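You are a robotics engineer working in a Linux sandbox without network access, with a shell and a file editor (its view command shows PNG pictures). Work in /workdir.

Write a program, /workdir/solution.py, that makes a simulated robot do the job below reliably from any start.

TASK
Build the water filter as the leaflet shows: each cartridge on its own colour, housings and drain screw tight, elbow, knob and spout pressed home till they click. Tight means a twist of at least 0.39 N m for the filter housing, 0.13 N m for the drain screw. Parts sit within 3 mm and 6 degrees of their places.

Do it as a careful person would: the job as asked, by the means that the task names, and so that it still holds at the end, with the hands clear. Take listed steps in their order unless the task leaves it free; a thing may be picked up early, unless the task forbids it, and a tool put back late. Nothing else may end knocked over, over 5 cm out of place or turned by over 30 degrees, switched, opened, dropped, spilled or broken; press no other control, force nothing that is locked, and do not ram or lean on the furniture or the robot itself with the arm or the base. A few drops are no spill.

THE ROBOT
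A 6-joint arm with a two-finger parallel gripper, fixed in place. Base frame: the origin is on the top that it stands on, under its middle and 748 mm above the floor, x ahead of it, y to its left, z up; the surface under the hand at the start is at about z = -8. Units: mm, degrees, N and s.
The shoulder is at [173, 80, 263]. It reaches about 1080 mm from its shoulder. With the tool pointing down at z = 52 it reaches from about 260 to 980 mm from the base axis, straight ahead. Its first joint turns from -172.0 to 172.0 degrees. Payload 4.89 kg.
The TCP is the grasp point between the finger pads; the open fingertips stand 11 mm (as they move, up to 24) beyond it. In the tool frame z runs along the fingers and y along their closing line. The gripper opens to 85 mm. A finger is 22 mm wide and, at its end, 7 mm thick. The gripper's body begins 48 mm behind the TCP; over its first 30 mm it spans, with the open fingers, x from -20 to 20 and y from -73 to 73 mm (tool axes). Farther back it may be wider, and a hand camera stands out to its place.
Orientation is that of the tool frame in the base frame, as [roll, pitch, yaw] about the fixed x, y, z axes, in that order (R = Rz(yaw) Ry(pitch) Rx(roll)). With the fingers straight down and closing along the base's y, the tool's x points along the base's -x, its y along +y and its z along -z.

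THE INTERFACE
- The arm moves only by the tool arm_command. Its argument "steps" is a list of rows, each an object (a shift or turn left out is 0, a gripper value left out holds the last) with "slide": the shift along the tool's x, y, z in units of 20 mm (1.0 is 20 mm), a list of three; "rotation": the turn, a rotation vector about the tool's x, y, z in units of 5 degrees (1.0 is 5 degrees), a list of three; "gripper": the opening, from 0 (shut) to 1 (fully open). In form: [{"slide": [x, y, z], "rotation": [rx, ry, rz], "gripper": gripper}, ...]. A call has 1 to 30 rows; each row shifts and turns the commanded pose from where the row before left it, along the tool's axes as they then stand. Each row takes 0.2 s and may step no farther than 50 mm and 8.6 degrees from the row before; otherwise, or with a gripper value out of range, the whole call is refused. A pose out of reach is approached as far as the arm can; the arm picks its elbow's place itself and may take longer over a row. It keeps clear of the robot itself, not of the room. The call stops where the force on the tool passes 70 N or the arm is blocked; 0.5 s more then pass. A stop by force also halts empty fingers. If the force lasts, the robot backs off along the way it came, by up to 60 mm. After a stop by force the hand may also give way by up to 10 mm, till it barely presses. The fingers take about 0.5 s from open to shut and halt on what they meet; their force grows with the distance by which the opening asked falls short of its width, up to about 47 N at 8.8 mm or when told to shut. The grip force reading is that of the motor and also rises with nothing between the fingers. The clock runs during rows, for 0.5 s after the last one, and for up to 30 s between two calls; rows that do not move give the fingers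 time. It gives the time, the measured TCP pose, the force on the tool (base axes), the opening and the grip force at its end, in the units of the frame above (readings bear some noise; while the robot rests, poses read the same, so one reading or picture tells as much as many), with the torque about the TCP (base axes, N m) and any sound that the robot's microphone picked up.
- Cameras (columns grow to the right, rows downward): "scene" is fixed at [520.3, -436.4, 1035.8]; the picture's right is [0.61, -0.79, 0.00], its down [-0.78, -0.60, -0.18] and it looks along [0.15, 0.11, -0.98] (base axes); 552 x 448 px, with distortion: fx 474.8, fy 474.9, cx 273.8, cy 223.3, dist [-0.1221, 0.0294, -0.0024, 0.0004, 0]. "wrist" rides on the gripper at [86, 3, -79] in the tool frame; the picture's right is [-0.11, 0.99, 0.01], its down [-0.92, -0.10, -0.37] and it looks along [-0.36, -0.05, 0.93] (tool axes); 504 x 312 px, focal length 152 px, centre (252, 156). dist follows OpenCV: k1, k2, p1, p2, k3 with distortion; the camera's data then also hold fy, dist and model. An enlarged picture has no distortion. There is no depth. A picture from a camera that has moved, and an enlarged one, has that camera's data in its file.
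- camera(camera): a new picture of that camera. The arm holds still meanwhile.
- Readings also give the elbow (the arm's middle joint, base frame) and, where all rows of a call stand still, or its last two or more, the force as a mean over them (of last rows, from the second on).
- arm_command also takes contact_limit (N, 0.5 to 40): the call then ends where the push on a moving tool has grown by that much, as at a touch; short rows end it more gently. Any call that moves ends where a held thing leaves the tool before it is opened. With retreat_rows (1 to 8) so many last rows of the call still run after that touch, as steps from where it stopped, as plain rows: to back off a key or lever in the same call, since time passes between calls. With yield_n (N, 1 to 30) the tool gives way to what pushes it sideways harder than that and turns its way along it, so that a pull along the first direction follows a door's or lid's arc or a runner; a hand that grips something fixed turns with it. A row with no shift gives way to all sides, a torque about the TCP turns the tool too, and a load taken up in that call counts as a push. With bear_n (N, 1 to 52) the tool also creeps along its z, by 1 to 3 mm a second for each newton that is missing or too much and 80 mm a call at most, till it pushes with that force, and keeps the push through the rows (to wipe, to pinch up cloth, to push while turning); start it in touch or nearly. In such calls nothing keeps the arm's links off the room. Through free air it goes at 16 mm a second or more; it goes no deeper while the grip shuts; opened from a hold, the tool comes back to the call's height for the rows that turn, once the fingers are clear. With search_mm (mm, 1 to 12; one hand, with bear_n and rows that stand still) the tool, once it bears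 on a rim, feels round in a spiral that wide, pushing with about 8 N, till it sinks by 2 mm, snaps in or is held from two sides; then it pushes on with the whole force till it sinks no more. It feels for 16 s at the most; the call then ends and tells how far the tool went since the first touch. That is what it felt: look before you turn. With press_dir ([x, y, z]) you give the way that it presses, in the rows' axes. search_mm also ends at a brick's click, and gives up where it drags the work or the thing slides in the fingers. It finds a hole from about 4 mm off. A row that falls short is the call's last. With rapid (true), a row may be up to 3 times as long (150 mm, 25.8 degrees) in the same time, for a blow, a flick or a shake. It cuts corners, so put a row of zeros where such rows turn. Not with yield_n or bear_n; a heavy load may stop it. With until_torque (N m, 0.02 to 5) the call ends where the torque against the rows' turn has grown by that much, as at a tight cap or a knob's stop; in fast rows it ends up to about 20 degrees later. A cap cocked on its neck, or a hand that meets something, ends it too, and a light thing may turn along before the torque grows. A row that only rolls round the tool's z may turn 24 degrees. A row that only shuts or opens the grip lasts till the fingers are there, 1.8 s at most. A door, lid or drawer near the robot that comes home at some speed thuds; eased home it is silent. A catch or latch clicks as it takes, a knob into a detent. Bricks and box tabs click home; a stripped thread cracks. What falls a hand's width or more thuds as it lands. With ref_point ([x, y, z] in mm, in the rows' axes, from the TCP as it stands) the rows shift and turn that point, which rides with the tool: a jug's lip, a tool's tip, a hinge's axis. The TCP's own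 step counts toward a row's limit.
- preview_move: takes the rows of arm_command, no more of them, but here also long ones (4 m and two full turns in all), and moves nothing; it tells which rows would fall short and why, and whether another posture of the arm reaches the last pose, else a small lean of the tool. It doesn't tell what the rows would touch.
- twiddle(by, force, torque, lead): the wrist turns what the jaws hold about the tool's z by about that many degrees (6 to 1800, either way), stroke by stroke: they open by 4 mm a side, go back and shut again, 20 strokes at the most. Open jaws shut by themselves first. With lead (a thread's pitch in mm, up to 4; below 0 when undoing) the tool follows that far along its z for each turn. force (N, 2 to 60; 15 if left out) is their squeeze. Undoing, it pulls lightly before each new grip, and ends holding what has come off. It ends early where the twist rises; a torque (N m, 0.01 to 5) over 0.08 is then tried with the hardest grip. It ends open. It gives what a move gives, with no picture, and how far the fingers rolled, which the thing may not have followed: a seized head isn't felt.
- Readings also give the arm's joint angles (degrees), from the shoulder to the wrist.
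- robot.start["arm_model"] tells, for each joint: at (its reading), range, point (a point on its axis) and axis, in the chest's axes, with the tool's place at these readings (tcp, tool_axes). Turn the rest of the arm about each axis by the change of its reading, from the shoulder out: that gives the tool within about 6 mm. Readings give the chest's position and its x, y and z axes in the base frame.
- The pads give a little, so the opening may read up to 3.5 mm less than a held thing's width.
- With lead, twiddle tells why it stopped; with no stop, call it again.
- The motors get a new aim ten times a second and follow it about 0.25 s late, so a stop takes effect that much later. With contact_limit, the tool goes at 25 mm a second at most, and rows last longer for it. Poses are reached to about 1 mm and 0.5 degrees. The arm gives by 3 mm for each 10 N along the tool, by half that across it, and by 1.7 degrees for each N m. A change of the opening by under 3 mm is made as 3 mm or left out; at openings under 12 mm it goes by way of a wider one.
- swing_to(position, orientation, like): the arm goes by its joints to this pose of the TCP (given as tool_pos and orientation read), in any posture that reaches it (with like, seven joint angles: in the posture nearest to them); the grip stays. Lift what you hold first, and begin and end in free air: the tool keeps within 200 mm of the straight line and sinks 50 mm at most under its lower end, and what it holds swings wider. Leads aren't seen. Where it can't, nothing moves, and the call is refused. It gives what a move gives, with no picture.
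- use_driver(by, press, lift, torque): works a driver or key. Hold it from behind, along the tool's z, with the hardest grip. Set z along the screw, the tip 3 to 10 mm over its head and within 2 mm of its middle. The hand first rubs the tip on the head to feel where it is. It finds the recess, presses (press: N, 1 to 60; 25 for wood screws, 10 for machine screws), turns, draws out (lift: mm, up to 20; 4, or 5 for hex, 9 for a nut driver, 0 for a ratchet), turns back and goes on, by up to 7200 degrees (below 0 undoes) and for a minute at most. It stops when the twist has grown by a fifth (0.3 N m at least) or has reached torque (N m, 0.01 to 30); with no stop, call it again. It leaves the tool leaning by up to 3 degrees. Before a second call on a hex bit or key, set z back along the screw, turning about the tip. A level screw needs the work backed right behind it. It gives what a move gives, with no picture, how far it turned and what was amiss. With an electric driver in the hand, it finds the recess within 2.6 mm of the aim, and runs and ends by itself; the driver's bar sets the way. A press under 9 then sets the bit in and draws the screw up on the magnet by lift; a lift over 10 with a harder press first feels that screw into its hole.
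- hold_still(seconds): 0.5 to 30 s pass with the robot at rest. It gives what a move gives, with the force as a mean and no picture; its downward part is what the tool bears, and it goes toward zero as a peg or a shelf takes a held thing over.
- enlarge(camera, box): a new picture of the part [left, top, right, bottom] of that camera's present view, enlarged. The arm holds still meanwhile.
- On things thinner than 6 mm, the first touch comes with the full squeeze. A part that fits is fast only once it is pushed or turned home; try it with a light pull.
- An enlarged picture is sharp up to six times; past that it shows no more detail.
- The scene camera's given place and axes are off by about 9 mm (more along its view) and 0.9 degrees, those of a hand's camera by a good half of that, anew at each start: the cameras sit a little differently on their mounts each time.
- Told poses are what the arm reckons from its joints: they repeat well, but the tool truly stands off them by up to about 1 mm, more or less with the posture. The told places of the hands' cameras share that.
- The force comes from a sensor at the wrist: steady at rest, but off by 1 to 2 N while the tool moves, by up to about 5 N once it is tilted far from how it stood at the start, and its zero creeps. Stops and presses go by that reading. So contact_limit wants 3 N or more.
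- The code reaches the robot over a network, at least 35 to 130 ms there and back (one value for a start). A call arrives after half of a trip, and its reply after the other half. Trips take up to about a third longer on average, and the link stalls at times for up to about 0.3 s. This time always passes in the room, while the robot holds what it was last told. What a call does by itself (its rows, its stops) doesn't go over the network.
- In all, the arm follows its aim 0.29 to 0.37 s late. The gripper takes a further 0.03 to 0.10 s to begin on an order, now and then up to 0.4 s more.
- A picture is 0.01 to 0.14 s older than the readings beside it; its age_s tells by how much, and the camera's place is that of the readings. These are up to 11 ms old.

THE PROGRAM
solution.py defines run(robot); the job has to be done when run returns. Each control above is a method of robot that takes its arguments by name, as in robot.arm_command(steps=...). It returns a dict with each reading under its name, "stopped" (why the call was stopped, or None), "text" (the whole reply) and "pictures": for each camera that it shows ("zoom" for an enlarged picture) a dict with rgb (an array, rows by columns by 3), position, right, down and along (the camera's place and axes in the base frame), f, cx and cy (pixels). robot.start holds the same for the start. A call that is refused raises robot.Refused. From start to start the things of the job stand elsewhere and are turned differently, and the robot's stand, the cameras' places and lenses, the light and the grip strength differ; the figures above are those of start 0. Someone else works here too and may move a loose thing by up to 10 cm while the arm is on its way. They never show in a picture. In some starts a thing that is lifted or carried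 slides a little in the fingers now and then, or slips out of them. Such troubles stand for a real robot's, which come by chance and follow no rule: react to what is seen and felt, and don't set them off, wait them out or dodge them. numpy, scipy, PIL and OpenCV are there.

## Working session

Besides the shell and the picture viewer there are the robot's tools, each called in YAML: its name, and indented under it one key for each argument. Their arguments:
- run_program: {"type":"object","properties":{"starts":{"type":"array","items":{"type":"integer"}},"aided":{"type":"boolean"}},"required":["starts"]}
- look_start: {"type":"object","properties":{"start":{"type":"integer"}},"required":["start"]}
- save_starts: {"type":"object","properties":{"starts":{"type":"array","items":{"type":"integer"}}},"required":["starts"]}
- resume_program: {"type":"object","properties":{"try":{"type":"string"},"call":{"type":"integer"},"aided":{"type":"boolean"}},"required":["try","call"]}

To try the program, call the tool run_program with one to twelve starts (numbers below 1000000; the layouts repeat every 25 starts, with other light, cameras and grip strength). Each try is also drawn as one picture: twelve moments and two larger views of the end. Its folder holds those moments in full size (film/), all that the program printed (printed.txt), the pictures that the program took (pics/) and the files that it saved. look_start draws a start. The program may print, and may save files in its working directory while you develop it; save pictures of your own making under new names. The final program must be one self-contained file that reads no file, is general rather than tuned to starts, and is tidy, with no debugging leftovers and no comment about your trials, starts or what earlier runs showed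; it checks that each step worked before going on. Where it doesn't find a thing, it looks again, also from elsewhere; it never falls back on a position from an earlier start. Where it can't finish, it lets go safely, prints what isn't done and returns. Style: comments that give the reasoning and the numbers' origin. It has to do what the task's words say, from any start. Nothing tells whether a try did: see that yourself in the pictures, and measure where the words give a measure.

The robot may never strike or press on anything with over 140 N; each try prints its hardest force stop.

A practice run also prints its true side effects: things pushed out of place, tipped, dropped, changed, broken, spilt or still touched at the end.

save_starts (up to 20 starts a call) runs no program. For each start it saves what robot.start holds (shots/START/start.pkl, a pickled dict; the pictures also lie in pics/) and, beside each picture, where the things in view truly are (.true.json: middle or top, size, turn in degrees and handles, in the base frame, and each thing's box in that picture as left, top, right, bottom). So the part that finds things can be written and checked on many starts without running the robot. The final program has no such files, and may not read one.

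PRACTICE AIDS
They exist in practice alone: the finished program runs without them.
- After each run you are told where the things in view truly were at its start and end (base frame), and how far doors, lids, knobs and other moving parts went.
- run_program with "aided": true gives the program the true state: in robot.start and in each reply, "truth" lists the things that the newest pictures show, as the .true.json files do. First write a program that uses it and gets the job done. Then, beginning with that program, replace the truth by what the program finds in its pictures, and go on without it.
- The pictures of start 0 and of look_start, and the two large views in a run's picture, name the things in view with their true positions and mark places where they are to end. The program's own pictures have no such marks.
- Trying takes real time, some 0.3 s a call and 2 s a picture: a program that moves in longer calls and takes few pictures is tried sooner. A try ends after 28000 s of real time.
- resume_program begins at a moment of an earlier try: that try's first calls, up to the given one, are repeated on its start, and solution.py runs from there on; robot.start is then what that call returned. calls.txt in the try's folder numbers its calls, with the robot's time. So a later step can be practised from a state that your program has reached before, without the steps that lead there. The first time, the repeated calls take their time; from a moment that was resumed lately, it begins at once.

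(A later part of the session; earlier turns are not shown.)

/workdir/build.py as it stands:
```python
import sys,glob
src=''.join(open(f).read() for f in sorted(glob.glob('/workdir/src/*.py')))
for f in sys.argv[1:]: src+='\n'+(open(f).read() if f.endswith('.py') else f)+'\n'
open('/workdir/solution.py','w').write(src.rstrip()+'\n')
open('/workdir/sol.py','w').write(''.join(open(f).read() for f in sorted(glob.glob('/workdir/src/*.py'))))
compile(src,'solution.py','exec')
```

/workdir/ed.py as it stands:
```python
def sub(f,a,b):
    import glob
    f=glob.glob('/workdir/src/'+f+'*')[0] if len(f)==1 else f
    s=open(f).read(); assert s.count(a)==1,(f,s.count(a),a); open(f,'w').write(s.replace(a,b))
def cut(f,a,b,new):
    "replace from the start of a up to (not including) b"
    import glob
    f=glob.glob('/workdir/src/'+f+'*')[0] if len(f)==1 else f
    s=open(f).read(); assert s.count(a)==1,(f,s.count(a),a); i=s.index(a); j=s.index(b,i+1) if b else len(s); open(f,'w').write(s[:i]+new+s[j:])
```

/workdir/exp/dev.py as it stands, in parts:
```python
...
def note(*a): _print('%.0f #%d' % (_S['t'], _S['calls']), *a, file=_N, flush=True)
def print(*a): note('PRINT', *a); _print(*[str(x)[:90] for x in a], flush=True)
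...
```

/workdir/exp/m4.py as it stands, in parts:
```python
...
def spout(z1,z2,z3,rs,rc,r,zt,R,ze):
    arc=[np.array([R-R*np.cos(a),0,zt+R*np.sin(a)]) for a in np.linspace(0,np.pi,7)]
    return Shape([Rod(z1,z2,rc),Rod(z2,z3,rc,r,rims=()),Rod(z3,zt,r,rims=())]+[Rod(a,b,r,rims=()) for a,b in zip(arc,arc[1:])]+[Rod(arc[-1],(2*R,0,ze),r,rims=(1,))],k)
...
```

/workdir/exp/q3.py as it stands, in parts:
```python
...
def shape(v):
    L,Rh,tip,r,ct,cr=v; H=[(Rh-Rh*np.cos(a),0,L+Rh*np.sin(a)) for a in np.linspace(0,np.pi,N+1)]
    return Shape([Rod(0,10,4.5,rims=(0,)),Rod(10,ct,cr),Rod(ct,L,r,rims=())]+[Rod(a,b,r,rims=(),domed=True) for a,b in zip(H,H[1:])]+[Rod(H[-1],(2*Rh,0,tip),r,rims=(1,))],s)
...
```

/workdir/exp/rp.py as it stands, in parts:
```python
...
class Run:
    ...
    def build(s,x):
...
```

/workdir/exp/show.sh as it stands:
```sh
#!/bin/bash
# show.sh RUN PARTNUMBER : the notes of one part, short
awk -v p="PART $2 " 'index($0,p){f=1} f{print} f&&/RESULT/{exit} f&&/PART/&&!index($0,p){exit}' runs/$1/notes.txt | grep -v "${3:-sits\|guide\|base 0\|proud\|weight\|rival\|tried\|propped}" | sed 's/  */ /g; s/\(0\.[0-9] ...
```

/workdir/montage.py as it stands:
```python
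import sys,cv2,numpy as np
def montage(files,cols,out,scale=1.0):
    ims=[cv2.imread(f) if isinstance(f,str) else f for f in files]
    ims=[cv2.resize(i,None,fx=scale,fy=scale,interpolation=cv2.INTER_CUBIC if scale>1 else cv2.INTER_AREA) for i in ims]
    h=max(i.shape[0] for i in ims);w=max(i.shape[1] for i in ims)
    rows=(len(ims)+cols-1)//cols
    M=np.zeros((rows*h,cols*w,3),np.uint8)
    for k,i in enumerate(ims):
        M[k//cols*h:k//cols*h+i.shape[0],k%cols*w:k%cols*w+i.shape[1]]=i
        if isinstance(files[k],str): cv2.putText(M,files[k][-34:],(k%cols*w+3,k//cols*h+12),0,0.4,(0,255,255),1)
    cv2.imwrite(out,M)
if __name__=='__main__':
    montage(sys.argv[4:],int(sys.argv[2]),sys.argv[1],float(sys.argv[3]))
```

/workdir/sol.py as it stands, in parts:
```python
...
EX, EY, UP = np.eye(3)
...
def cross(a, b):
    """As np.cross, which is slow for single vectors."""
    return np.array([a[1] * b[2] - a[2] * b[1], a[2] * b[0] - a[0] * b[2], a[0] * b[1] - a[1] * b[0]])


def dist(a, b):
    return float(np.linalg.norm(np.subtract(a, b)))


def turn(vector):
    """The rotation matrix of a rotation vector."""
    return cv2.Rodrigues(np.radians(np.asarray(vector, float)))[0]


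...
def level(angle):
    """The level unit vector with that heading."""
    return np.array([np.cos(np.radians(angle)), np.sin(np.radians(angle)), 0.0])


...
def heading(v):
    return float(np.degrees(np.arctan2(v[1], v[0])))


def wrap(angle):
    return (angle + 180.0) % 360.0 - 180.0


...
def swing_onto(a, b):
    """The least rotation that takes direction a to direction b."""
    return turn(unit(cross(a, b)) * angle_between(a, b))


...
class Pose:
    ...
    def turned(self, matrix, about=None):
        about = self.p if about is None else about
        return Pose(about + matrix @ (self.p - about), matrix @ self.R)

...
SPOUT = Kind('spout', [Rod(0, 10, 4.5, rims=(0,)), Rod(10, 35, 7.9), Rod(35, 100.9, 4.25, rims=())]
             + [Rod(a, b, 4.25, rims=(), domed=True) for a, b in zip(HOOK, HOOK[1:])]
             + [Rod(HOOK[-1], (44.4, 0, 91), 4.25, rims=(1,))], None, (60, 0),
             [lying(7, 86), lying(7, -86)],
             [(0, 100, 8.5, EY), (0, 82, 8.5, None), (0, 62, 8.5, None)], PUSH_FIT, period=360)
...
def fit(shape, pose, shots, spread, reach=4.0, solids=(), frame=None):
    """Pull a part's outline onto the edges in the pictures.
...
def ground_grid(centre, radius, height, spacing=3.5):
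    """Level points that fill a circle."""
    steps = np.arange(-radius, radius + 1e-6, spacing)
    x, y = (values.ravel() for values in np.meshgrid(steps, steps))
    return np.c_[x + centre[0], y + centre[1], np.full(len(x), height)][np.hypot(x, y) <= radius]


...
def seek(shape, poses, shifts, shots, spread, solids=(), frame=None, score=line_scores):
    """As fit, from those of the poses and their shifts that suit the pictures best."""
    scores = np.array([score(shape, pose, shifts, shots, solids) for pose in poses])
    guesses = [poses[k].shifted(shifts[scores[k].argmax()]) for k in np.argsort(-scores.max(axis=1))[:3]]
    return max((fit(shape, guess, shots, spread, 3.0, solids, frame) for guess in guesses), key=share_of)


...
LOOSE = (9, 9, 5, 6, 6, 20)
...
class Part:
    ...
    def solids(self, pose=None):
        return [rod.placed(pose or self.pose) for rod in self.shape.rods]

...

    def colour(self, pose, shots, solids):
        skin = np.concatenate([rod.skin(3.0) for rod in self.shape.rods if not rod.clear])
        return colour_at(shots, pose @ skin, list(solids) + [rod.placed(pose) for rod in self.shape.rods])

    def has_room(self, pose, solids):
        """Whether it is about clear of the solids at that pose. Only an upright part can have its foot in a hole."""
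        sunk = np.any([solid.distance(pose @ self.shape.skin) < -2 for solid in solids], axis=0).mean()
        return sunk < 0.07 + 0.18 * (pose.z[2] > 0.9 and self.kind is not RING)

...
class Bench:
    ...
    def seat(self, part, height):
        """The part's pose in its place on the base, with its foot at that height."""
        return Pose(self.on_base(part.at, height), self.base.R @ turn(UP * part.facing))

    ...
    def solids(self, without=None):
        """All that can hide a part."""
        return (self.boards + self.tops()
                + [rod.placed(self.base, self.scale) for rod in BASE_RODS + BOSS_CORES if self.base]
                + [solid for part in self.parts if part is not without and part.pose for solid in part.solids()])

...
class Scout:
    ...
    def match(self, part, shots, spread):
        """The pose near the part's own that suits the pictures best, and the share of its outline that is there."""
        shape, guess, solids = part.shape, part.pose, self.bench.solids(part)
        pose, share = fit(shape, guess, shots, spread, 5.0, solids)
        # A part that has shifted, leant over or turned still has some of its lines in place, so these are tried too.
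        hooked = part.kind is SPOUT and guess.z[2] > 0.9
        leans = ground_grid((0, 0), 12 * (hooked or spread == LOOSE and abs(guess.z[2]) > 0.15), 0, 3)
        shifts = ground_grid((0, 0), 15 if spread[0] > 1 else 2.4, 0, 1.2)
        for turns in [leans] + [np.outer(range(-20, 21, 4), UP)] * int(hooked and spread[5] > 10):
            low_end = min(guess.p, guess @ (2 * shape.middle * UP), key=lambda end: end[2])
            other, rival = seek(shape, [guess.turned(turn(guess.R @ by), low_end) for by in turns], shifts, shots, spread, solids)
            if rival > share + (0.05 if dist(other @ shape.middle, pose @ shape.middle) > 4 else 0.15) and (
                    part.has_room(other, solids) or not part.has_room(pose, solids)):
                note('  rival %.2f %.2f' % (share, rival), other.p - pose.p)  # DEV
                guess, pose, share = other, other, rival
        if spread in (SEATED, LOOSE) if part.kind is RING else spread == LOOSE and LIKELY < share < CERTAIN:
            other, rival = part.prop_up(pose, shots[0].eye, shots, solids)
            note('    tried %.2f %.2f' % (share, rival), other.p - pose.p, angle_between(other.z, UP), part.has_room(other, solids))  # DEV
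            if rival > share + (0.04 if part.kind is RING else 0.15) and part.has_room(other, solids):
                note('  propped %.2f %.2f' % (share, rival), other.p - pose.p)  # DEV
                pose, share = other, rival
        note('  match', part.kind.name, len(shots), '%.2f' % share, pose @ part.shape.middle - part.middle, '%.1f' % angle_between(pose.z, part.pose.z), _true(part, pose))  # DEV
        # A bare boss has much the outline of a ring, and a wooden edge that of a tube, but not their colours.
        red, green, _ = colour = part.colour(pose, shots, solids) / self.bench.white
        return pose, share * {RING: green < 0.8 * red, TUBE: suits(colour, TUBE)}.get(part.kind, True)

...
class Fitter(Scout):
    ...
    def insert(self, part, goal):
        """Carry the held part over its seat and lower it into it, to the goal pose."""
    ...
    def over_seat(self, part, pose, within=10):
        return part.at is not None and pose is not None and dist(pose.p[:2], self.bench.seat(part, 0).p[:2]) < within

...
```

```bash
cd /workdir
for s in 253 254 255 256 257 258 259 260 262 263; do echo "== $s"; grep FINAL runs/032_start$s/notes.txt | grep "elbow\|spout\|knob\|ring" | cut -d' ' -f4- | sort -u | tr '\n' ';' | sed 's/  */ /g'; echo; grep END runs/032_start$s/notes.txt; done; bash exp/show.sh 032_start263 15 FINAL
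```

```text
== 253
filter spout [ 99.7 -60.5 91. ] turn 0 tilt 0;flow knob [ 37.9 -39.9 40.4] turn -88 tilt 0;inlet elbow [-106.9 -39.4 43.8] turn 0 tilt 0;seal ring [ 0.1 23.6 28.6] turn -158 tilt 0;seal ring [-76.2 23.5 28.6] turn 48 tilt 0;seal ring [75.2 23.6 28.6] turn -149 tilt 0;
1395 #941 END cpu 109
== 254
filter spout [ 99.3 -60.5 91.5] turn -1 tilt 0;flow knob [ 37.4 -40.6 40.8] turn -1 tilt 0;inlet elbow [-106.8 -40.3 44.2] turn 2 tilt 0;seal ring [ 0. 23.1 28.7] turn -3 tilt 0;seal ring [-76.1 23.4 28.7] turn -134 tilt 0;seal ring [75.5 22.2 28.7] turn -153 tilt 0;
1234 #832 END cpu 100
== 255
filter spout [100.3 -59.9 90.6] turn 1 tilt 0;flow knob [ 38.2 -39.9 40.2] turn -91 tilt 0;inlet elbow [-106.8 -40.4 43.9] turn 0 tilt 0;seal ring [-0.5 22.9 28.3] turn 160 tilt 0;seal ring [-76.8 22.5 28.3] turn -142 tilt 0;seal ring [74.7 23.5 28.3] turn 65 tilt 0;
1327 #1087 END cpu 129
== 256
filter spout [ 99.7 -60.8 91.4] turn 0 tilt 0;flow knob [ 37.9 -40.6 41.4] turn -179 tilt 0;inlet elbow [-106.7 -40.8 44.8] turn -2 tilt 0;seal ring [ 0. 23.1 28.6] turn -159 tilt 0;seal ring [-76. 22.4 28.6] turn -179 tilt 0;seal ring [75.9 22.6 28.6] turn -163 tilt 0;
1192 #782 END cpu 178
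== 257
filter spout [ 99.6 -59.9 91.8] turn -1 tilt 0;flow knob [ 37.8 -39.6 40.9] turn 136 tilt 0;inlet elbow [-107.4 -40.6 44.3] turn 3 tilt 0;seal ring [-0.1 22.7 28.8] turn -177 tilt 0;seal ring [-76.1 22.1 28.8] turn 13 tilt 180;seal ring [75.1 23.7 28.8] turn -152 tilt 0;
1353 #1045 END cpu 152
== 258
filter spout [ 99.8 -60.7 90.8] turn 0 tilt 0;flow knob [ 38. -40.4 40.1] turn 135 tilt 0;inlet elbow [-106.6 -40. 44. ] turn -1 tilt 0;seal ring [-0.3 23.6 28.7] turn -13 tilt 0;seal ring [-76.6 23.7 28.7] turn 159 tilt 0;seal ring [76.1 23.5 28.7] turn 169 tilt 0;
1274 #999 END cpu 105
== 259
filter spout [100. -60. 91.7] turn -2 tilt 0;flow knob [ 38.2 -39.8 40.5] turn -88 tilt 0;inlet elbow [-106.3 -40.6 44.2] turn 1 tilt 0;seal ring [-0.5 23.2 28.4] turn 25 tilt 0;seal ring [-75.4 22.5 28.4] turn -14 tilt 0;seal ring [75.8 23.8 28.4] turn -5 tilt 0;
1297 #1003 END cpu 125
== 260
filter spout [ 99.7 -61.5 91.9] turn -2 tilt 0;flow knob [ 38.1 -40.7 41.1] turn -45 tilt 0;inlet elbow [-106. -39.9 45. ] turn -1 tilt 0;seal ring [ 1.1 23.5 28.7] turn -27 tilt 0;seal ring [-75.3 23.1 28.7] turn -156 tilt 0;seal ring [76.1 22.3 28.7] turn 146 tilt 0;
1322 #1267 END cpu 137
== 262
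filter spout [101.8 -60.1 91.9] turn 1 tilt 0;flow knob [ 38.6 -40.1 41.1] turn -95 tilt 0;inlet elbow [-105.5 -40.9 45. ] turn 1 tilt 0;seal ring [ 0.3 23.1 28.7] turn 15 tilt 0;seal ring [-74.5 22.9 28.7] turn -151 tilt 0;seal ring [75.7 23.9 28.7] turn 46 tilt 0;
1442 #1018 END cpu 352
== 263
filter spout [101.5 -61. 91.7] turn 5 tilt 0;flow knob [ 37.3 -39.9 40.4] turn -1 tilt 0;inlet elbow [-107.1 -40.2 44. ] turn 0 tilt 0;seal ring [-0.6 22.9 29. ] turn -141 tilt 0;seal ring [-75.8 23.7 29. ] turn 82 tilt 180;seal ring [76.2 23. 29. ] turn -168 tilt 0;
1531 #1021 END cpu 202
1390 #947 PART 15 spout 100.0
1390 #947 plan az 194 tilt -10 -> az 61 tilt -14 cost 3 10 [ 762.5 -183.3 24.3]
1395 #949 match spout 1 0.67 [ 0. 0.4 -0. ] 0.1 
1403 #953 gripped 9.6 9.6 [ 0.2 -0.1 -0.2] 36.6
1403 #954 rival 0.56 0.65 [ 4.6 2.9 -0. ]
1403 #954 match spout 1 0.65 [-2.5 -2.1 2.5] 6.7 
1406 #956 weight 5.5 0.31
1408 #957 lift [0.3 0.1 0.1] [-0.2 -0.7 -1.8] False
1409 #958 PRINT spout: it doesn't come up
1412 #960 slow way out
1420 #965 rival 0.20 0.52 [3.4 1.4 0.4]
1420 #965 tried 0.52 0.54 [-0.3 0.1 1.5] 7.645329362758416 True
1420 #965 match spout 2 0.52 [12.8 4.1 -3.8] 7.8 
1431 #973 candidate spout 0.52 [ 932.1 -167. 68.2] 0.99
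1465 #977 match spout 2 0.63 [-0.1 0.2 -0. ] 0.3 
1465 #977 sits [-118.8 140.4 -28.1] lean 4.2 yaw 138.2
1465 #977 plan az 216 tilt -30 -> az 77 tilt -34 cost 9 15 [ 762.5 -183.3 24.3]
1469 #980 match spout 1 0.65 [ 0.1 0.1 -0.1] 0.0 
1478 #984 gripped 9.6 9.6 [-1.8 1.4 1.1] 36.6
1478 #986 match spout 1 0.69 [ 1.2 -2.3 -0.6] 1.3 
1481 #988 weight 0.9 0.14
1490 #993 in hand 0.08 0.18 aside 46.4 [35.8 -0.3 -5.5] [ 0.2 34.9 -0.6] 
1490 #994 base 0.54 [ 0.1 -0.5 -0. ] 0.17 [685. -90. -9.2]
1490 #995 guide 0.00 [0. 0. 0.]
1494 #998 over [-0.1 -0.6 13.1] -2.2
1496 #999 down [1.3 0.5 7.7] [ 1.2 -0.1 -2.7] 
1497 #1000 wriggled [0. 0. 0.] [0.4 0.1 0.3] [ 1.8 0.1 -1.3]
1499 #1002 down [0.9 0.3 2.2] [ 3.4 -1. -1.1] False
1503 #1006 match spout 1 0.52 [-0.5 -3.3 0.5] 2.5 
1503 #1006 sits [3.1 1.2 0.5] lean 2.5 yaw 0.9
1503 #1006 sits [3.1 1.2 0.5] lean 2.5 yaw 0.9
1503 #1006 proud 2.8
1510 #1008 base 0.59 [-0.2 -0. 0. ] 0.11 [684.9 -90.1 -9.2]
1518 #1012 gripped 9.6 9.6 [ 0.5 -0.3 0.2] 37.1
1518 #1013 rival 0.12 0.35 [0.2 1.5 0. ]
1518 #1013 match spout 1 0.35 [ 2.2 -3.5 -1.3] 4.0 
1520 #1015 press 10 [ 761. -174.4 151.6] [-0.6 0. 9.2] 
1522 #1016 HEARD snap
1522 #1016 press 25 [ 763.8 -176.4 146.8] [ 2.6 -1.6 19.2] snap
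1528 #1020 match spout 1 0.73 [ 0.9 -1. -1.3] 0.7 
1528 #1020 sits [ 0.5 1.2 -1.3] lean 0.7 yaw 4.8
1528 #1020 proud -1.3
1528 #1020 PRINT The water filter is built.
1531 #1021 END cpu 202
```

```bash
cd /workdir && export OMP_NUM_THREADS=1 OPENBLAS_NUM_THREADS=1 && cat exp/q2.py; for s in 253 254 255 256 257 258 259 260 262; do echo "== $s"; bash exp/show.sh 032_start$s 15 "FINAL\|weight\|press\|proud\|base 0\|over\|HEARD\|END" | cut -d' ' -f2- | uniq | cut -c1-90; done
```

```text
"overlay of match calls with wide context: q2.py RUN '[(start,call),...]'"
from rp import *
ims=[]; sol.note=lambda *a:0
for st,call in eval(sys.argv[2]):
    R=Run('%s_start%d'%(sys.argv[1],st)); f,args,x=R.at(call,'match'); p=args[0]; g=p.pose; f.match(*args)
    for sh in args[1][:int(sys.argv[3]) if len(sys.argv)>3 else 1]:
        im=draw(sh,[(p.shape,p.pose)],f.bench.solids(p),size=430); cv2.putText(im,'%d #%d'%(st,call),(4,14),0,.45,(0,255,255)); ims.append(im)
montage(ims,3,'tmp/m1.png')
== 253
#901 PART 15 spout 100.0
#901 plan az 167 tilt -10 -> az 215 tilt -14 cost 3 9 [662.1 -67.3 32.8]
#903 match spout 1 0.67 [ 0. 0.3 -0. ] 0.1 
#907 gripped 10.0 10.1 [0.4 0.7 0.2] 39.6
#909 match spout 1 0.74 [ 0.9 0. -0.4] 0.6 
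#914 in hand 0.60 0.64 aside 1.4 [ 0.4 -0. -1.9] [ 0.1 0.1 -0.1] 
#916 guide 0.75 [0.5 0.3 0. ]
#920 down [0.3 0.4 0.6] [ 0.8 0.7 -0.2] False
#923 match spout 1 0.68 [ 1.7 2. -1.8] 1.8 
#923 sits [ 2.6 0.6 -1.8] lean 1.8 yaw 1.2
#931 gripped 10.0 10.1 [0.3 0.9 0.5] 40.1
#932 rival 0.50 0.69 [-1.1 -1.1 0.1]
#932 match spout 1 0.69 [ 2.5 1.3 -1.4] 3.4 
#940 match spout 1 0.75 [-0.2 0.1 1.6] 0.1 
#940 sits [-0.1 0.2 1.6] lean 0.1 yaw -0.1
#940 PRINT The water filter is built.
== 254
#786 PART 15 spout 100.0
#786 plan az 179 tilt -10 -> az 42 tilt -14 cost 3 10 [ 668.3 -401.4 27.6]
#788 match spout 1 0.66 [ 3.4 -0.3 0. ] 0.1 
#792 gripped 10.0 9.9 [1. 0.1 0.9] 75.0
#794 match spout 1 0.52 [ 0.3 -0.2 -0.1] 0.1 
#801 in hand 0.39 0.54 aside 3.1 [ 1.4 0.5 -0.5] [-0.1 1.8 -0.3] 
#803 guide 0.77 [ 0.1 0.2 -0. ]
#807 down [0.5 0.2 8.6] [ 0.6 0. -0.8] 
#808 wriggled [0. 0. 0.] [ 0.2 -0.1 0.8] [ 1.6 1.2 -0.6]
#810 down [0.4 0.2 1.2] [ 1. 0.2 -0.9] False
#813 match spout 1 0.65 [-3.2 -2.1 -3.1] 3.0 
#813 sits [ 3.8 -0.6 -3.1] lean 3.0 yaw -0.2
#821 gripped 10.0 9.9 [0.6 0.2 0.1] 74.7
#822 rival 0.45 0.64 [-0.2 1.1 0.2]
#822 match spout 1 0.64 [-3.3 -1.6 -1.5] 3.3 
#831 rival 0.59 0.77 [0.1 0.2 4.7]
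#831 match spout 1 0.77 [-0.4 -0.5 -0.8] 0.6 
#831 sits [ 0.6 0.1 -0.8] lean 0.6 yaw -0.8
#831 PRINT The water filter is built.
== 255
#1049 PART 15 spout 100.0
#1049 plan az 186 tilt -10 -> az 52 tilt -14 cost 3 11 [ 721.4 -267.6 30. ]
#1051 match spout 1 0.70 [ 0.4 -0.5 -0. ] 0.1 
#1055 gripped 9.2 9.3 [ 0.2 -0.7 -1.2] 51.9
#1057 match spout 1 0.63 [-0.2 0.4 0. ] 0.3 
#1063 in hand 0.61 0.53 aside 0.5 [ 0.3 -0.1 -0.6] [0. 0.4 0.2] 
#1065 guide 0.80 [-0.3 -0. 0. ]
#1069 down [0.3 0. 1. ] [-0.5 -1.1 -1.8] False
#1072 match spout 1 0.63 [-1.8 -2.3 -0.9] 2.7 
#1072 sits [ 2.9 0.1 -0.9] lean 2.7 yaw 0.0
#1079 gripped 9.2 9.3 [ 0. -0.6 -1.1] 51.9
#1080 rival 0.56 0.75 [-0.2 0.2 0. ]
#1080 match spout 1 0.75 [-2.4 -2.3 -1.2] 2.9 
#1086 match spout 1 0.74 [ 0.3 0.1 -2.2] 0.1 
#1086 sits [-0.3 0.2 -2.2] lean 0.1 yaw -0.0
#1086 PRINT The water filter is built.
== 256
#740 PART 15 spout 100.0
#740 plan az 191 tilt -20 -> az 54 tilt -24 cost 5 12 [ 726.3 -288.6 28.2]
#742 match spout 1 0.56 [0.2 0.5 0. ] 0.1 
#746 gripped 9.9 10.0 [-0.5 1. 0.3] 54.0
#748 match spout 1 0.67 [ 0.9 -0.1 -1. ] 1.9 
#754 in hand 0.58 0.66 aside 1.2 [ 0.6 0.2 -1.1] [-0.3 -1.5 0.3] 
#756 guide 0.56 [ 0. 0. -0.]
#760 down [0.6 0. 0.5] [ 1.3 0.3 -1. ] False
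#763 match spout 1 0.69 [-2.4 -2.7 -2.7] 2.8 
#763 sits [ 3.5 -0.4 -2.7] lean 2.8 yaw 0.4
#771 gripped 9.9 10.0 [1.4 0.2 0.8] 53.0
#772 rival 0.49 0.70 [-0.2 1.9 0.2]
#772 match spout 1 0.70 [-3.2 -1.2 -1.4] 3.3 
#781 match spout 1 0.79 [-0.2 0.2 0.6] 0.1 
#781 sits [-0.1 -0.2 0.6] lean 0.1 yaw -0.6
#781 PRINT The water filter is built.
== 257
#1009 PART 15 spout 100.0
#1009 plan az 184 tilt -10 -> az 220 tilt -14 cost 3 10 [636. -0.7 28.3]
#1011 match spout 1 0.69 [ 0.2 -0.5 -0. ] 0.0 
#1015 gripped 10.0 9.8 [ 0.1 -0.1 0.8] 62.1
#1016 match spout 1 0.58 [ 0.2 0.3 -0.1] 0.5 
#1020 in hand 0.57 0.58 aside 1.3 [ 0. 0. -1.5] [-0. -0.4 -0.4] 
#1022 guide 0.86 [-0.2 -0. -0. ]
#1026 down [ 0.8 -0.1 1.5] [-0.4 0. 0. ] False
#1029 match spout 1 0.60 [ 2.6 1.2 -1.4] 2.0 
#1029 sits [ 2.8 -0.7 -1.4] lean 2.0 yaw -0.8
#1036 gripped 10.0 9.8 [ 0.2 -0.4 0.5] 62.5
#1037 rival 0.46 0.73 [-0.3 -0. 0. ]
#1037 match spout 1 0.73 [ 2.4 1.9 -1.1] 2.6 
#1044 match spout 1 0.77 [-0.5 -0.5 0.1] 0.5 
#1044 sits [-0.7 -0. 0.1] lean 0.5 yaw -0.3
#1044 PRINT The water filter is built.
== 258
#955 PART 15 spout 100.0
#959 plan az 184 tilt -10 -> az 248 tilt -14 cost 3 11 [530.5 -61. 29.6]
#961 match spout 1 0.69 [ 0.4 -0.6 -0. ] 0.0 
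#965 gripped 8.8 8.9 [0.3 0.7 0.6] 52.8
#966 match spout 1 0.59 [ 0.4 -0.3 0. ] 0.3 
#971 in hand 0.50 0.53 aside 1.0 [ 0.1 0.3 -1. ] [-0.1 0.2 -0.6] 
#973 guide 0.83 [ 0. 0.1 -0. ]
#977 down [-0.3 0.1 1. ] [ 0. 0.3 -1.2] False
#980 match spout 1 0.65 [ 1.3 2. -1.6] 1.8 
#980 sits [ 2.3 -0.3 -1.6] lean 1.8 yaw -0.5
#988 gripped 8.8 8.9 [0. 0.2 0.3] 52.4
#989 rival 0.54 0.75 [0. 0.1 0. ]
#989 match spout 1 0.75 [ 1. 3.2 -1.1] 2.9 
#998 match spout 1 0.71 [ 0.2 -0.1 -1.8] 0.1 
#998 sits [ 0. -0.2 -1.8] lean 0.1 yaw 0.3
#998 PRINT The water filter is built.
== 259
#965 PART 15 spout 100.0
#965 plan az 175 tilt -10 -> az 52 tilt -14 cost 3 10 [ 695.3 -374.1 22.7]
#967 match spout 1 0.58 [ 0.1 0.5 -0. ] 0.1 
#971 gripped 9.2 9.1 [ 0.1 -0.3 -0.8] 33.8
#973 match spout 1 0.63 [ 1.2 -0.2 -0.8] 1.7 
#978 in hand 0.43 0.56 aside 2.2 [-0.3 0.9 -0.6] [-0.1 1.3 -1.8] 
#980 guide 0.85 [-0. -0.3 0. ]
#984 down [1.1 0.2 1.2] [ 0.8 0. -1.2] False
#987 match spout 1 0.66 [-2.2 -2.6 -2.5] 2.8 
#987 sits [ 3.4 -0.2 -2.5] lean 2.8 yaw -0.1
#995 gripped 9.2 9.1 [ 0.4 0. -0.4] 33.6
#996 rival 0.50 0.67 [ 0.5 1.2 -0. ]
#996 match spout 1 0.67 [-1.6 -1.7 -1.2] 2.9 
#1002 match spout 1 0.69 [ 0.2 0.8 -0.8] 0.5 
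#1002 sits [-0.8 -0.4 -0.8] lean 0.5 yaw -1.1
#1002 PRINT The water filter is built.
== 260
#1210 PART 15 spout 100.0
#1210 plan az 172 tilt -10 -> az 66 tilt -14 cost 3 10 [ 742.8 -252.7 29.1]
#1212 rival 0.65 0.70 [-9. 1.1 0. ]
#1212 match spout 1 0.70 [ 4.1 -0.6 -4.8] 9.0 
#1212 PRINT spout: it has shifted
#1217 rival 0.52 0.67 [ 4.9 -0.7 0.2]
#1217 match spout 2 0.67 [-3.9 0.4 4.4] 9.2 
#1217 sits [-133.3 200.3 -26.6] lean 3.9 yaw 106.8
#1217 plan az 173 tilt -10 -> az 66 tilt -14 cost 3 10 [ 742.8 -252.7 29.1]
#1219 match spout 1 0.59 [ 3.3 -0.1 0. ] 0.1 
#1223 gripped 8.8 8.9 [-0.7 -0.3 0.1] 33.8
#1224 match spout 1 0.54 [0.4 0.1 0.1] 0.3 
#1228 in hand 0.42 0.46 aside 0.8 [ 0.1 -0. -0.6] [-0.1 -0.6 0.5] 
#1230 guide 0.73 [ 0.1 0.1 -0. ]
#1234 down [ 0.2 -0.2 9.4] [ 0. -0.2 1.1] 
#1247 wriggled [-1.5 -2.6 0. ] [-1.6 -2.7 -0.5] [ 0.1 -0.4 0.5]
#1249 down [-1.9 -3.3 1.4] [ 0.4 -0.1 0.2] False
#1252 match spout 1 0.70 [-0.4 -2.7 -2.3] 2.2 
#1252 sits [ 2.6 0.7 -2.3] lean 2.2 yaw 0.7
#1259 gripped 8.8 8.9 [-0.2 0.3 0.8] 33.8
#1260 match spout 1 0.43 [ 0.3 -0.4 -0.1] 0.7 
#1266 match spout 1 0.79 [-0.5 0. -1.2] 0.3 
#1266 sits [ 0.2 -0.6 -1.2] lean 0.3 yaw -2.6
#1266 PRINT The water filter is built.
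== 262
#980 PART 15 spout 100.0
#980 plan az 179 tilt -10 -> az 49 tilt -14 cost 3 11 [ 717. -326.3 22. ]
#982 match spout 1 0.70 [ 0.7 -0.3 -0.1] 0.1 
#986 gripped 8.7 8.9 [ 1.2 -0.6 0.5] 64.6
#987 match spout 1 0.62 [ 0.5 0.2 -0.5] 1.2 
#992 in hand 0.56 0.58 aside 0.8 [ 0.6 -0.3 -0.7] [ 0.4 -0.4 -0.2] 
#994 guide 0.77 [-0.2 0.1 -0. ]
#998 down [ 0.3 -0.3 0.7] [-0.4 -1. -1.1] False
#1001 match spout 1 0.72 [-1.6 -3.1 -1.9] 3.1 
#1001 sits [ 3.4 0.8 -1.9] lean 3.1 yaw 0.1
#1008 gripped 8.7 8.9 [ 0.1 -0.4 -0.9] 65.0
#1009 rival 0.45 0.63 [-0.2 0.4 0.1]
#1009 match spout 1 0.63 [-1.9 -2. -1. ] 2.5 
#1017 match spout 1 0.74 [0.3 0.1 0.3] 0.1 
#1017 sits [-0.3 0.3 0.3] lean 0.1 yaw 0.7
#1017 PRINT The water filter is built.
```

```bash
cd /workdir && export OMP_NUM_THREADS=1 OPENBLAS_NUM_THREADS=1 && sed -i 's/g=p.pose; f.match(\*args)/g=p.pose; p.pose=f.match(*args[:3])[0]/; s/draw(sh,\[(p.shape,p.pose)\]/draw(sh,[(p.shape,p.pose),(p.shape,g)]/; s/size=430/size=520/' exp/q2.py && rm -f tmp/m1.png && python3 exp/q2.py 032 "[(263,1013),(263,954),(260,1260),(260,1212),(259,996),(263,1020)]"
```

```text
(no output)
```

View /workdir/tmp/m1.png

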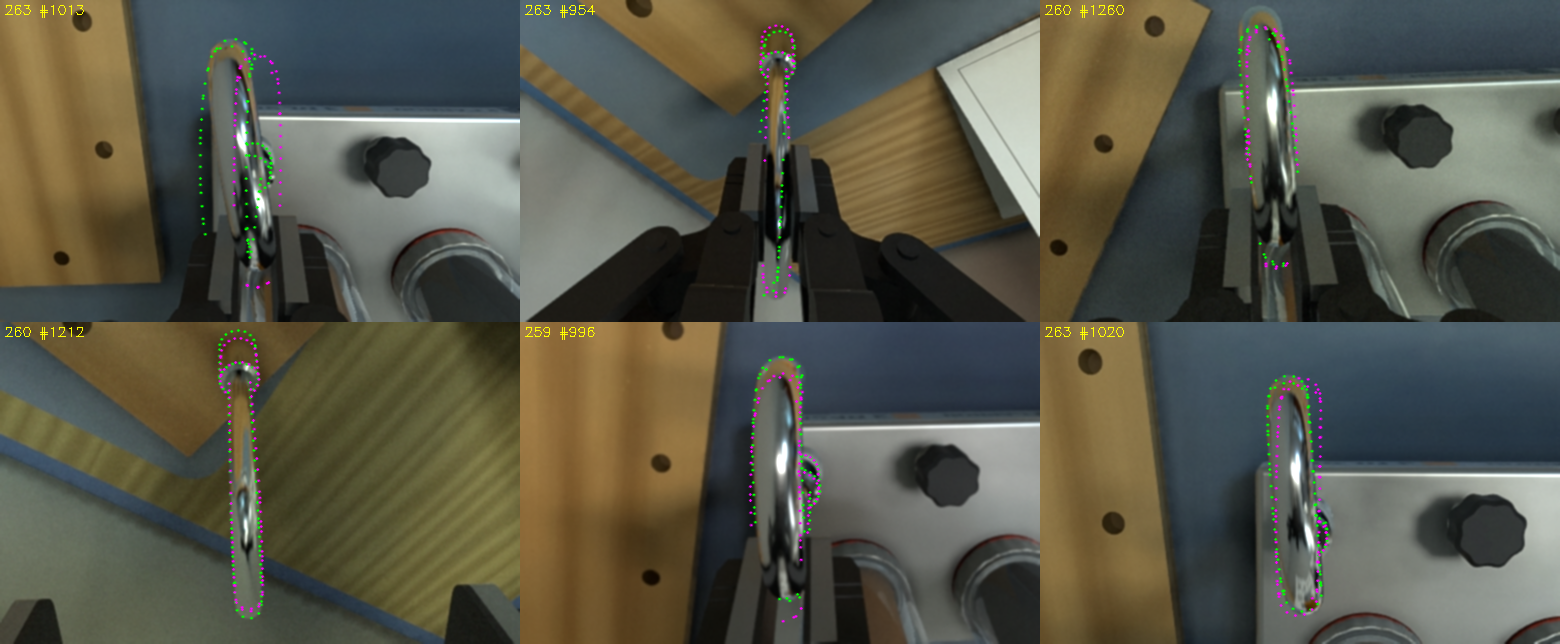

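```bash
cd /workdir && export OMP_NUM_THREADS=1 OPENBLAS_NUM_THREADS=1 && cat > exp/sp1.py <<'EOF'
"replay single-view spout matches: lean (toward hook, sideways), yaw vs seat, share"
from rp import *
from multiprocessing import Pool
import re
sol.note=lambda *a:0
def one(d):
    R=Run(d.split('/')[-1]); out=[]
    for x in R.states:
        if x['name']=='match' and x['parts'][x['args'][0][1]][0]=='spout' and len(x['args'][1][1])==1:
            f,args,_=R.build(x); p=args[0]
            if p.pose.z[2]<0.9: continue
            pose,share=f.match(*args[:3]); h=level(heading(pose.x)); near=p.at is not None and f.over_seat(p,pose,30)
            out.append('%s%s %.2f l%+.0f s%+.0f%s'%('P' if near else 'R','g' if x['opening']<20 else '',share,57*pose.z@h,57*pose.z@cross(UP,h),' y%+.1f'%wrap(heading(pose.x)-heading(f.bench.seat(p,0).x)) if near else ''))
    m=re.findall(r'FINAL filter spout.*turn (\S+)',open(d+'/notes.txt').read())
    return '%s: '%R.st+' | '.join(out)+' END %s'%m[:1]
for l in Pool(2).imap(one,sorted(sum((glob.glob('runs/%s_*'%r) for r in sys.argv[1:]),[]))): print(l,flush=True)
EOF
time python3 exp/sp1.py 030 032 > tmp/sp_old.txt; cat > tmp/e4.py <<'EOF'
import sys; sys.path.insert(0,'/workdir')
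from ed import *
cut('h',"        hooked = part.kind is SPOUT","            if rival > share + (0.05",'''        shifts = ground_grid((0, 0), 15 if spread[0] > 1 else 2.4, 0, 1.2)
        if True:
            other, rival = seek(shape, part.leanings(spread == LOOSE), shifts, shots, spread, solids)
''')
sub('h','''        if True:
            other, rival = seek(shape, part.leanings(spread == LOOSE), shifts, shots, spread, solids)
            if rival > share + (0.05 if dist(other @ shape.middle, pose @ shape.middle) > 4 else 0.15) and (
                    part.has_room(other, solids) or not part.has_room(pose, solids)):
                note('  rival %.2f %.2f' % (share, rival), other.p - pose.p)  # DEV
                guess, pose, share = other, other, rival
''','''        other, rival = seek(shape, part.leanings(spread == LOOSE), shifts, shots, spread, solids)
        apart = np.linalg.norm(other @ shape.skin - pose @ shape.skin, axis=1).max() if part.kind is SPOUT else dist(other @ shape.middle, pose @ shape.middle)
        if rival > share + (0.05 if apart > 4 else 0.15) and (
                part.has_room(other, solids) or not part.has_room(pose, solids)):
            note('  rival %.2f %.2f' % (share, rival), other.p - pose.p)  # DEV
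            pose, share = other, rival
''')
sub('h','''        shape, guess, solids = part.shape, part.pose, self.bench.solids(part)
        pose, share = fit(shape, guess, shots''','''        shape, solids = part.shape, self.bench.solids(part)
        pose, share = fit(shape, part.pose, shots''')
sub('e','''    def colour(self, pose''','''    def leanings(self, freely):
        """Its pose, and those that it may have leant over into: in any way, or only as far as its hole allows."""
        pose, leans, spins = self.pose, ground_grid((0, 0), 12 * (freely and abs(self.pose.z[2]) > 0.15), 0, 3), [0]
        if self.kind is SPOUT and pose.z[2] > 0.9:
            spins = range(-20, 21, 4)
            if not freely:
                # The weight of its hook draws it over that way.
                pose, leans = pose.turned(swing_onto(pose.z, UP)), ground_grid((0, 2), 3, 0, 1.5)
        low_end = min(pose.p, pose @ (2 * self.shape.middle * UP), key=lambda end: end[2])
        return [pose.turned(turn(pose.R @ (lean + spin * UP)), low_end) for lean in leans for spin in spins]

    def colour(self, pose''')
EOF
python3 tmp/e4.py && python3 build.py exp/dev.py && time python3 exp/sp1.py 030 032 > tmp/sp_new.txt; paste -d'\n' tmp/sp_old.txt tmp/sp_new.txt | cut -c1-230
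```

```text
211: R 0.65 l+4 s-0 | Rg 0.76 l+5 s-1 | P 0.69 l+2 s+1 y-0.1 | Pg 0.60 l+3 s-0 y+0.8 | P 0.65 l+0 s-0 y-0.5 END ['0']
211: R 0.65 l+4 s-0 | Rg 0.76 l+5 s-1 | P 0.69 l+2 s+1 y-0.1 | Pg 0.69 l+2 s-0 y+0.8 | P 0.65 l+0 s-0 y-0.5 END ['0']
218: R 0.64 l+4 s-0 | Rg 0.63 l+6 s-0 | P 0.63 l+2 s-1 y+0.3 | Pg 0.72 l+3 s+0 y-0.7 | P 0.73 l-0 s+0 y-0.1 END ['0']
218: R 0.64 l+4 s-0 | Rg 0.63 l+6 s-0 | P 0.63 l+2 s-1 y+0.3 | Pg 0.72 l+2 s+0 y-0.7 | P 0.73 l-0 s+0 y-0.1 END ['0']
219: R 0.75 l+4 s+0 | Rg 0.75 l+4 s+0 | P 0.69 l+3 s-1 y+0.2 | Pg 0.70 l+3 s+1 y-1.5 | P 0.75 l-0 s+0 y-0.8 END ['0']
219: R 0.75 l+4 s+0 | Rg 0.75 l+4 s+0 | P 0.69 l+3 s-1 y+0.2 | Pg 0.67 l+2 s+1 y-1.7 | P 0.75 l-0 s+0 y-0.8 END ['0']
222: R 0.66 l+4 s-0 | Rg 0.77 l+5 s-0 | P 0.69 l+3 s+0 y+0.9 | Pg 0.70 l+3 s-0 y+1.6 | P 0.79 l+0 s+0 y+0.2 END ['1']
222: R 0.66 l+4 s-0 | Rg 0.77 l+5 s-0 | P 0.69 l+3 s+0 y+0.9 | Pg 0.72 l+4 s-0 y+1.6 | P 0.73 l-1 s+0 y+0.2 END ['1']
223: R 0.69 l+4 s+0 | Rg 0.59 l+5 s-0 | P 0.61 l+3 s+1 y+0.6 | Pg 0.64 l+3 s-0 y+1.9 | P 0.72 l-0 s+0 y-0.5 END ['0']
223: R 0.69 l+4 s+0 | Rg 0.59 l+5 s-0 | P 0.68 l+6 s+0 y+0.5 | Pg 0.53 l+1 s+3 y-2.6 | P 0.72 l-0 s+0 y-0.5 END ['0']
224:  END []
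224:  END []
226: R 0.67 l+4 s-0 | Rg 0.56 l+5 s-0 | P 0.63 l+2 s-1 y+0.3 | Pg 0.43 l+1 s+1 y-3.1 | P 0.67 l+3 s+0 y-0.3 END ['1']
226: R 0.67 l+4 s-0 | Rg 0.56 l+5 s-0 | P 0.63 l+2 s-1 y+0.3 | Pg 0.66 l+2 s+1 y-2.9 | P 0.68 l+1 s+0 y-0.2 END ['1']
227: R 0.61 l+4 s-0 | Rg 0.76 l+5 s-0 | R 0.68 l+5 s-0 | Rg 0.61 l+4 s+0 | R 0.66 l+2 s+0 | Rg 0.64 l+6 s-1 | R 0.75 l+5 s+0 | Rg 0.65 l+5 s-0 | P 0.62 l+1 s+0 y+1.7 | Pg 0.66 l+3 s+0 y+1.3 | P 0.71 l+0 s+0 y-0.5 END ['-1']
227: R 0.61 l+4 s-0 | Rg 0.76 l+5 s-0 | R 0.68 l+5 s-0 | Rg 0.69 l+3 s-1 | R 0.66 l+2 s+0 | Rg 0.59 l+1 s-0 | R 0.75 l+5 s+0 | Rg 0.65 l+5 s-0 | P 0.62 l+1 s+0 y+1.7 | Pg 0.68 l+4 s+0 y+1.3 | P 0.71 l+0 s+0 y-0.5 END ['-1']
253: R 0.67 l+4 s-0 | Rg 0.74 l+5 s-0 | P 0.68 l+2 s+0 y+1.2 | Pg 0.69 l+3 s+0 y+0.5 | P 0.75 l-0 s+0 y-0.1 END ['0']
253: R 0.67 l+4 s-0 | Rg 0.74 l+5 s-0 | P 0.68 l+2 s+0 y+1.2 | Pg 0.74 l+2 s+0 y+0.6 | P 0.75 l-0 s+0 y-0.1 END ['0']
254: R 0.66 l+4 s+0 | Rg 0.52 l+4 s-0 | P 0.65 l+3 s-1 y-0.2 | Pg 0.64 l+3 s+0 y-1.1 | P 0.77 l+1 s+0 y-0.8 END ['-1']
254: R 0.66 l+4 s+0 | Rg 0.69 l+1 s+0 | P 0.65 l+3 s-1 y-0.2 | Pg 0.64 l+2 s+0 y-1.1 | P 0.72 l+1 s+0 y-0.8 END ['-1']
255: R 0.70 l+4 s-0 | Rg 0.63 l+4 s-0 | P 0.63 l+3 s-0 y+0.0 | Pg 0.75 l+3 s+0 y-1.7 | P 0.74 l+0 s-0 y-0.0 END ['1']
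255: R 0.70 l+4 s-0 | Rg 0.63 l+4 s-0 | P 0.68 l+5 s-0 y+0.0 | Pg 0.78 l+2 s+0 y-1.6 | P 0.74 l+0 s-0 y-0.0 END ['1']
256: R 0.56 l+4 s-0 | Rg 0.67 l+6 s+1 | P 0.69 l+3 s-1 y+0.4 | Pg 0.70 l+3 s+1 y-2.1 | P 0.79 l+0 s+0 y-0.6 END ['0']
256: R 0.56 l+4 s-0 | Rg 0.67 l+6 s+1 | P 0.69 l+3 s-1 y+0.4 | Pg 0.76 l+3 s+0 y-2.6 | P 0.79 l+0 s+0 y-0.6 END ['0']
257: R 0.69 l+4 s-0 | Rg 0.58 l+5 s-0 | P 0.60 l+2 s-0 y-0.8 | Pg 0.73 l+3 s-0 y-0.6 | P 0.77 l-0 s+0 y-0.3 END ['-1']
257: R 0.69 l+4 s-0 | Rg 0.58 l+5 s-0 | P 0.60 l+2 s-0 y-0.8 | Pg 0.68 l+2 s-0 y-0.5 | P 0.77 l-0 s+0 y-0.3 END ['-1']
258: R 0.69 l+4 s-0 | Rg 0.59 l+4 s+0 | P 0.65 l+2 s+0 y-0.5 | Pg 0.75 l+3 s-0 y+1.2 | P 0.71 l-0 s-0 y+0.3 END ['0']
258: R 0.69 l+4 s-0 | Rg 0.59 l+4 s+0 | P 0.65 l+2 s+0 y-0.5 | Pg 0.79 l+2 s-0 y+1.0 | P 0.71 l-0 s-0 y+0.3 END ['0']
259: R 0.58 l+4 s-0 | Rg 0.63 l+6 s+0 | P 0.66 l+3 s-0 y-0.1 | Pg 0.67 l+3 s-0 y+0.9 | P 0.69 l-0 s-0 y-1.1 END ['-2']
259: R 0.58 l+4 s-0 | Rg 0.63 l+6 s+0 | P 0.66 l+3 s-0 y-0.1 | Pg 0.69 l+2 s-1 y+1.0 | P 0.69 l-0 s-0 y-1.1 END ['-2']
260: R 0.70 l+13 s-0 | R 0.59 l+4 s-0 | Rg 0.54 l+4 s-0 | P 0.70 l+2 s+0 y+0.7 | Pg 0.43 l+0 s-1 y+4.6 | P 0.79 l+0 s+0 y-2.6 END ['-2']
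260: R 0.65 l+4 s-0 | R 0.59 l+4 s-0 | Rg 0.63 l-2 s-2 | P 0.70 l+2 s+0 y+0.7 | Pg 0.70 l+2 s-0 y+2.7 | P 0.79 l+0 s+0 y-2.6 END ['-2']
262: R 0.70 l+4 s-0 | Rg 0.62 l+5 s-1 | P 0.72 l+3 s+0 y+0.1 | Pg 0.63 l+2 s+1 y-1.3 | P 0.74 l-0 s+0 y+0.7 END ['1']
262: R 0.70 l+4 s-0 | Rg 0.62 l+5 s-1 | P 0.72 l+3 s+0 y+0.1 | Pg 0.64 l+2 s+1 y-1.3 | P 0.74 l-0 s+0 y+0.7 END ['1']
263: R 0.67 l+4 s-0 | Rg 0.65 l-2 s-2 | R 0.65 l+4 s-1 | Rg 0.69 l+5 s+1 | P 0.52 l+2 s+1 y+0.9 | Pg 0.35 l+3 s+3 y+1.4 | P 0.73 l+0 s-1 y+4.8 END ['5']
263: R 0.67 l+4 s-0 | Rg 0.61 l+4 s-3 | R 0.65 l+4 s-1 | Rg 0.69 l+5 s+1 | P 0.52 l+2 s+1 y+0.9 | Pg 0.68 l+3 s-1 y+9.7 | P 0.73 l+0 s-1 y+4.8 END ['5']
real	0m14.820s
user	0m27.682s
sys	0m0.289s

real	0m23.465s
user	0m43.829s
sys	0m0.163s
```

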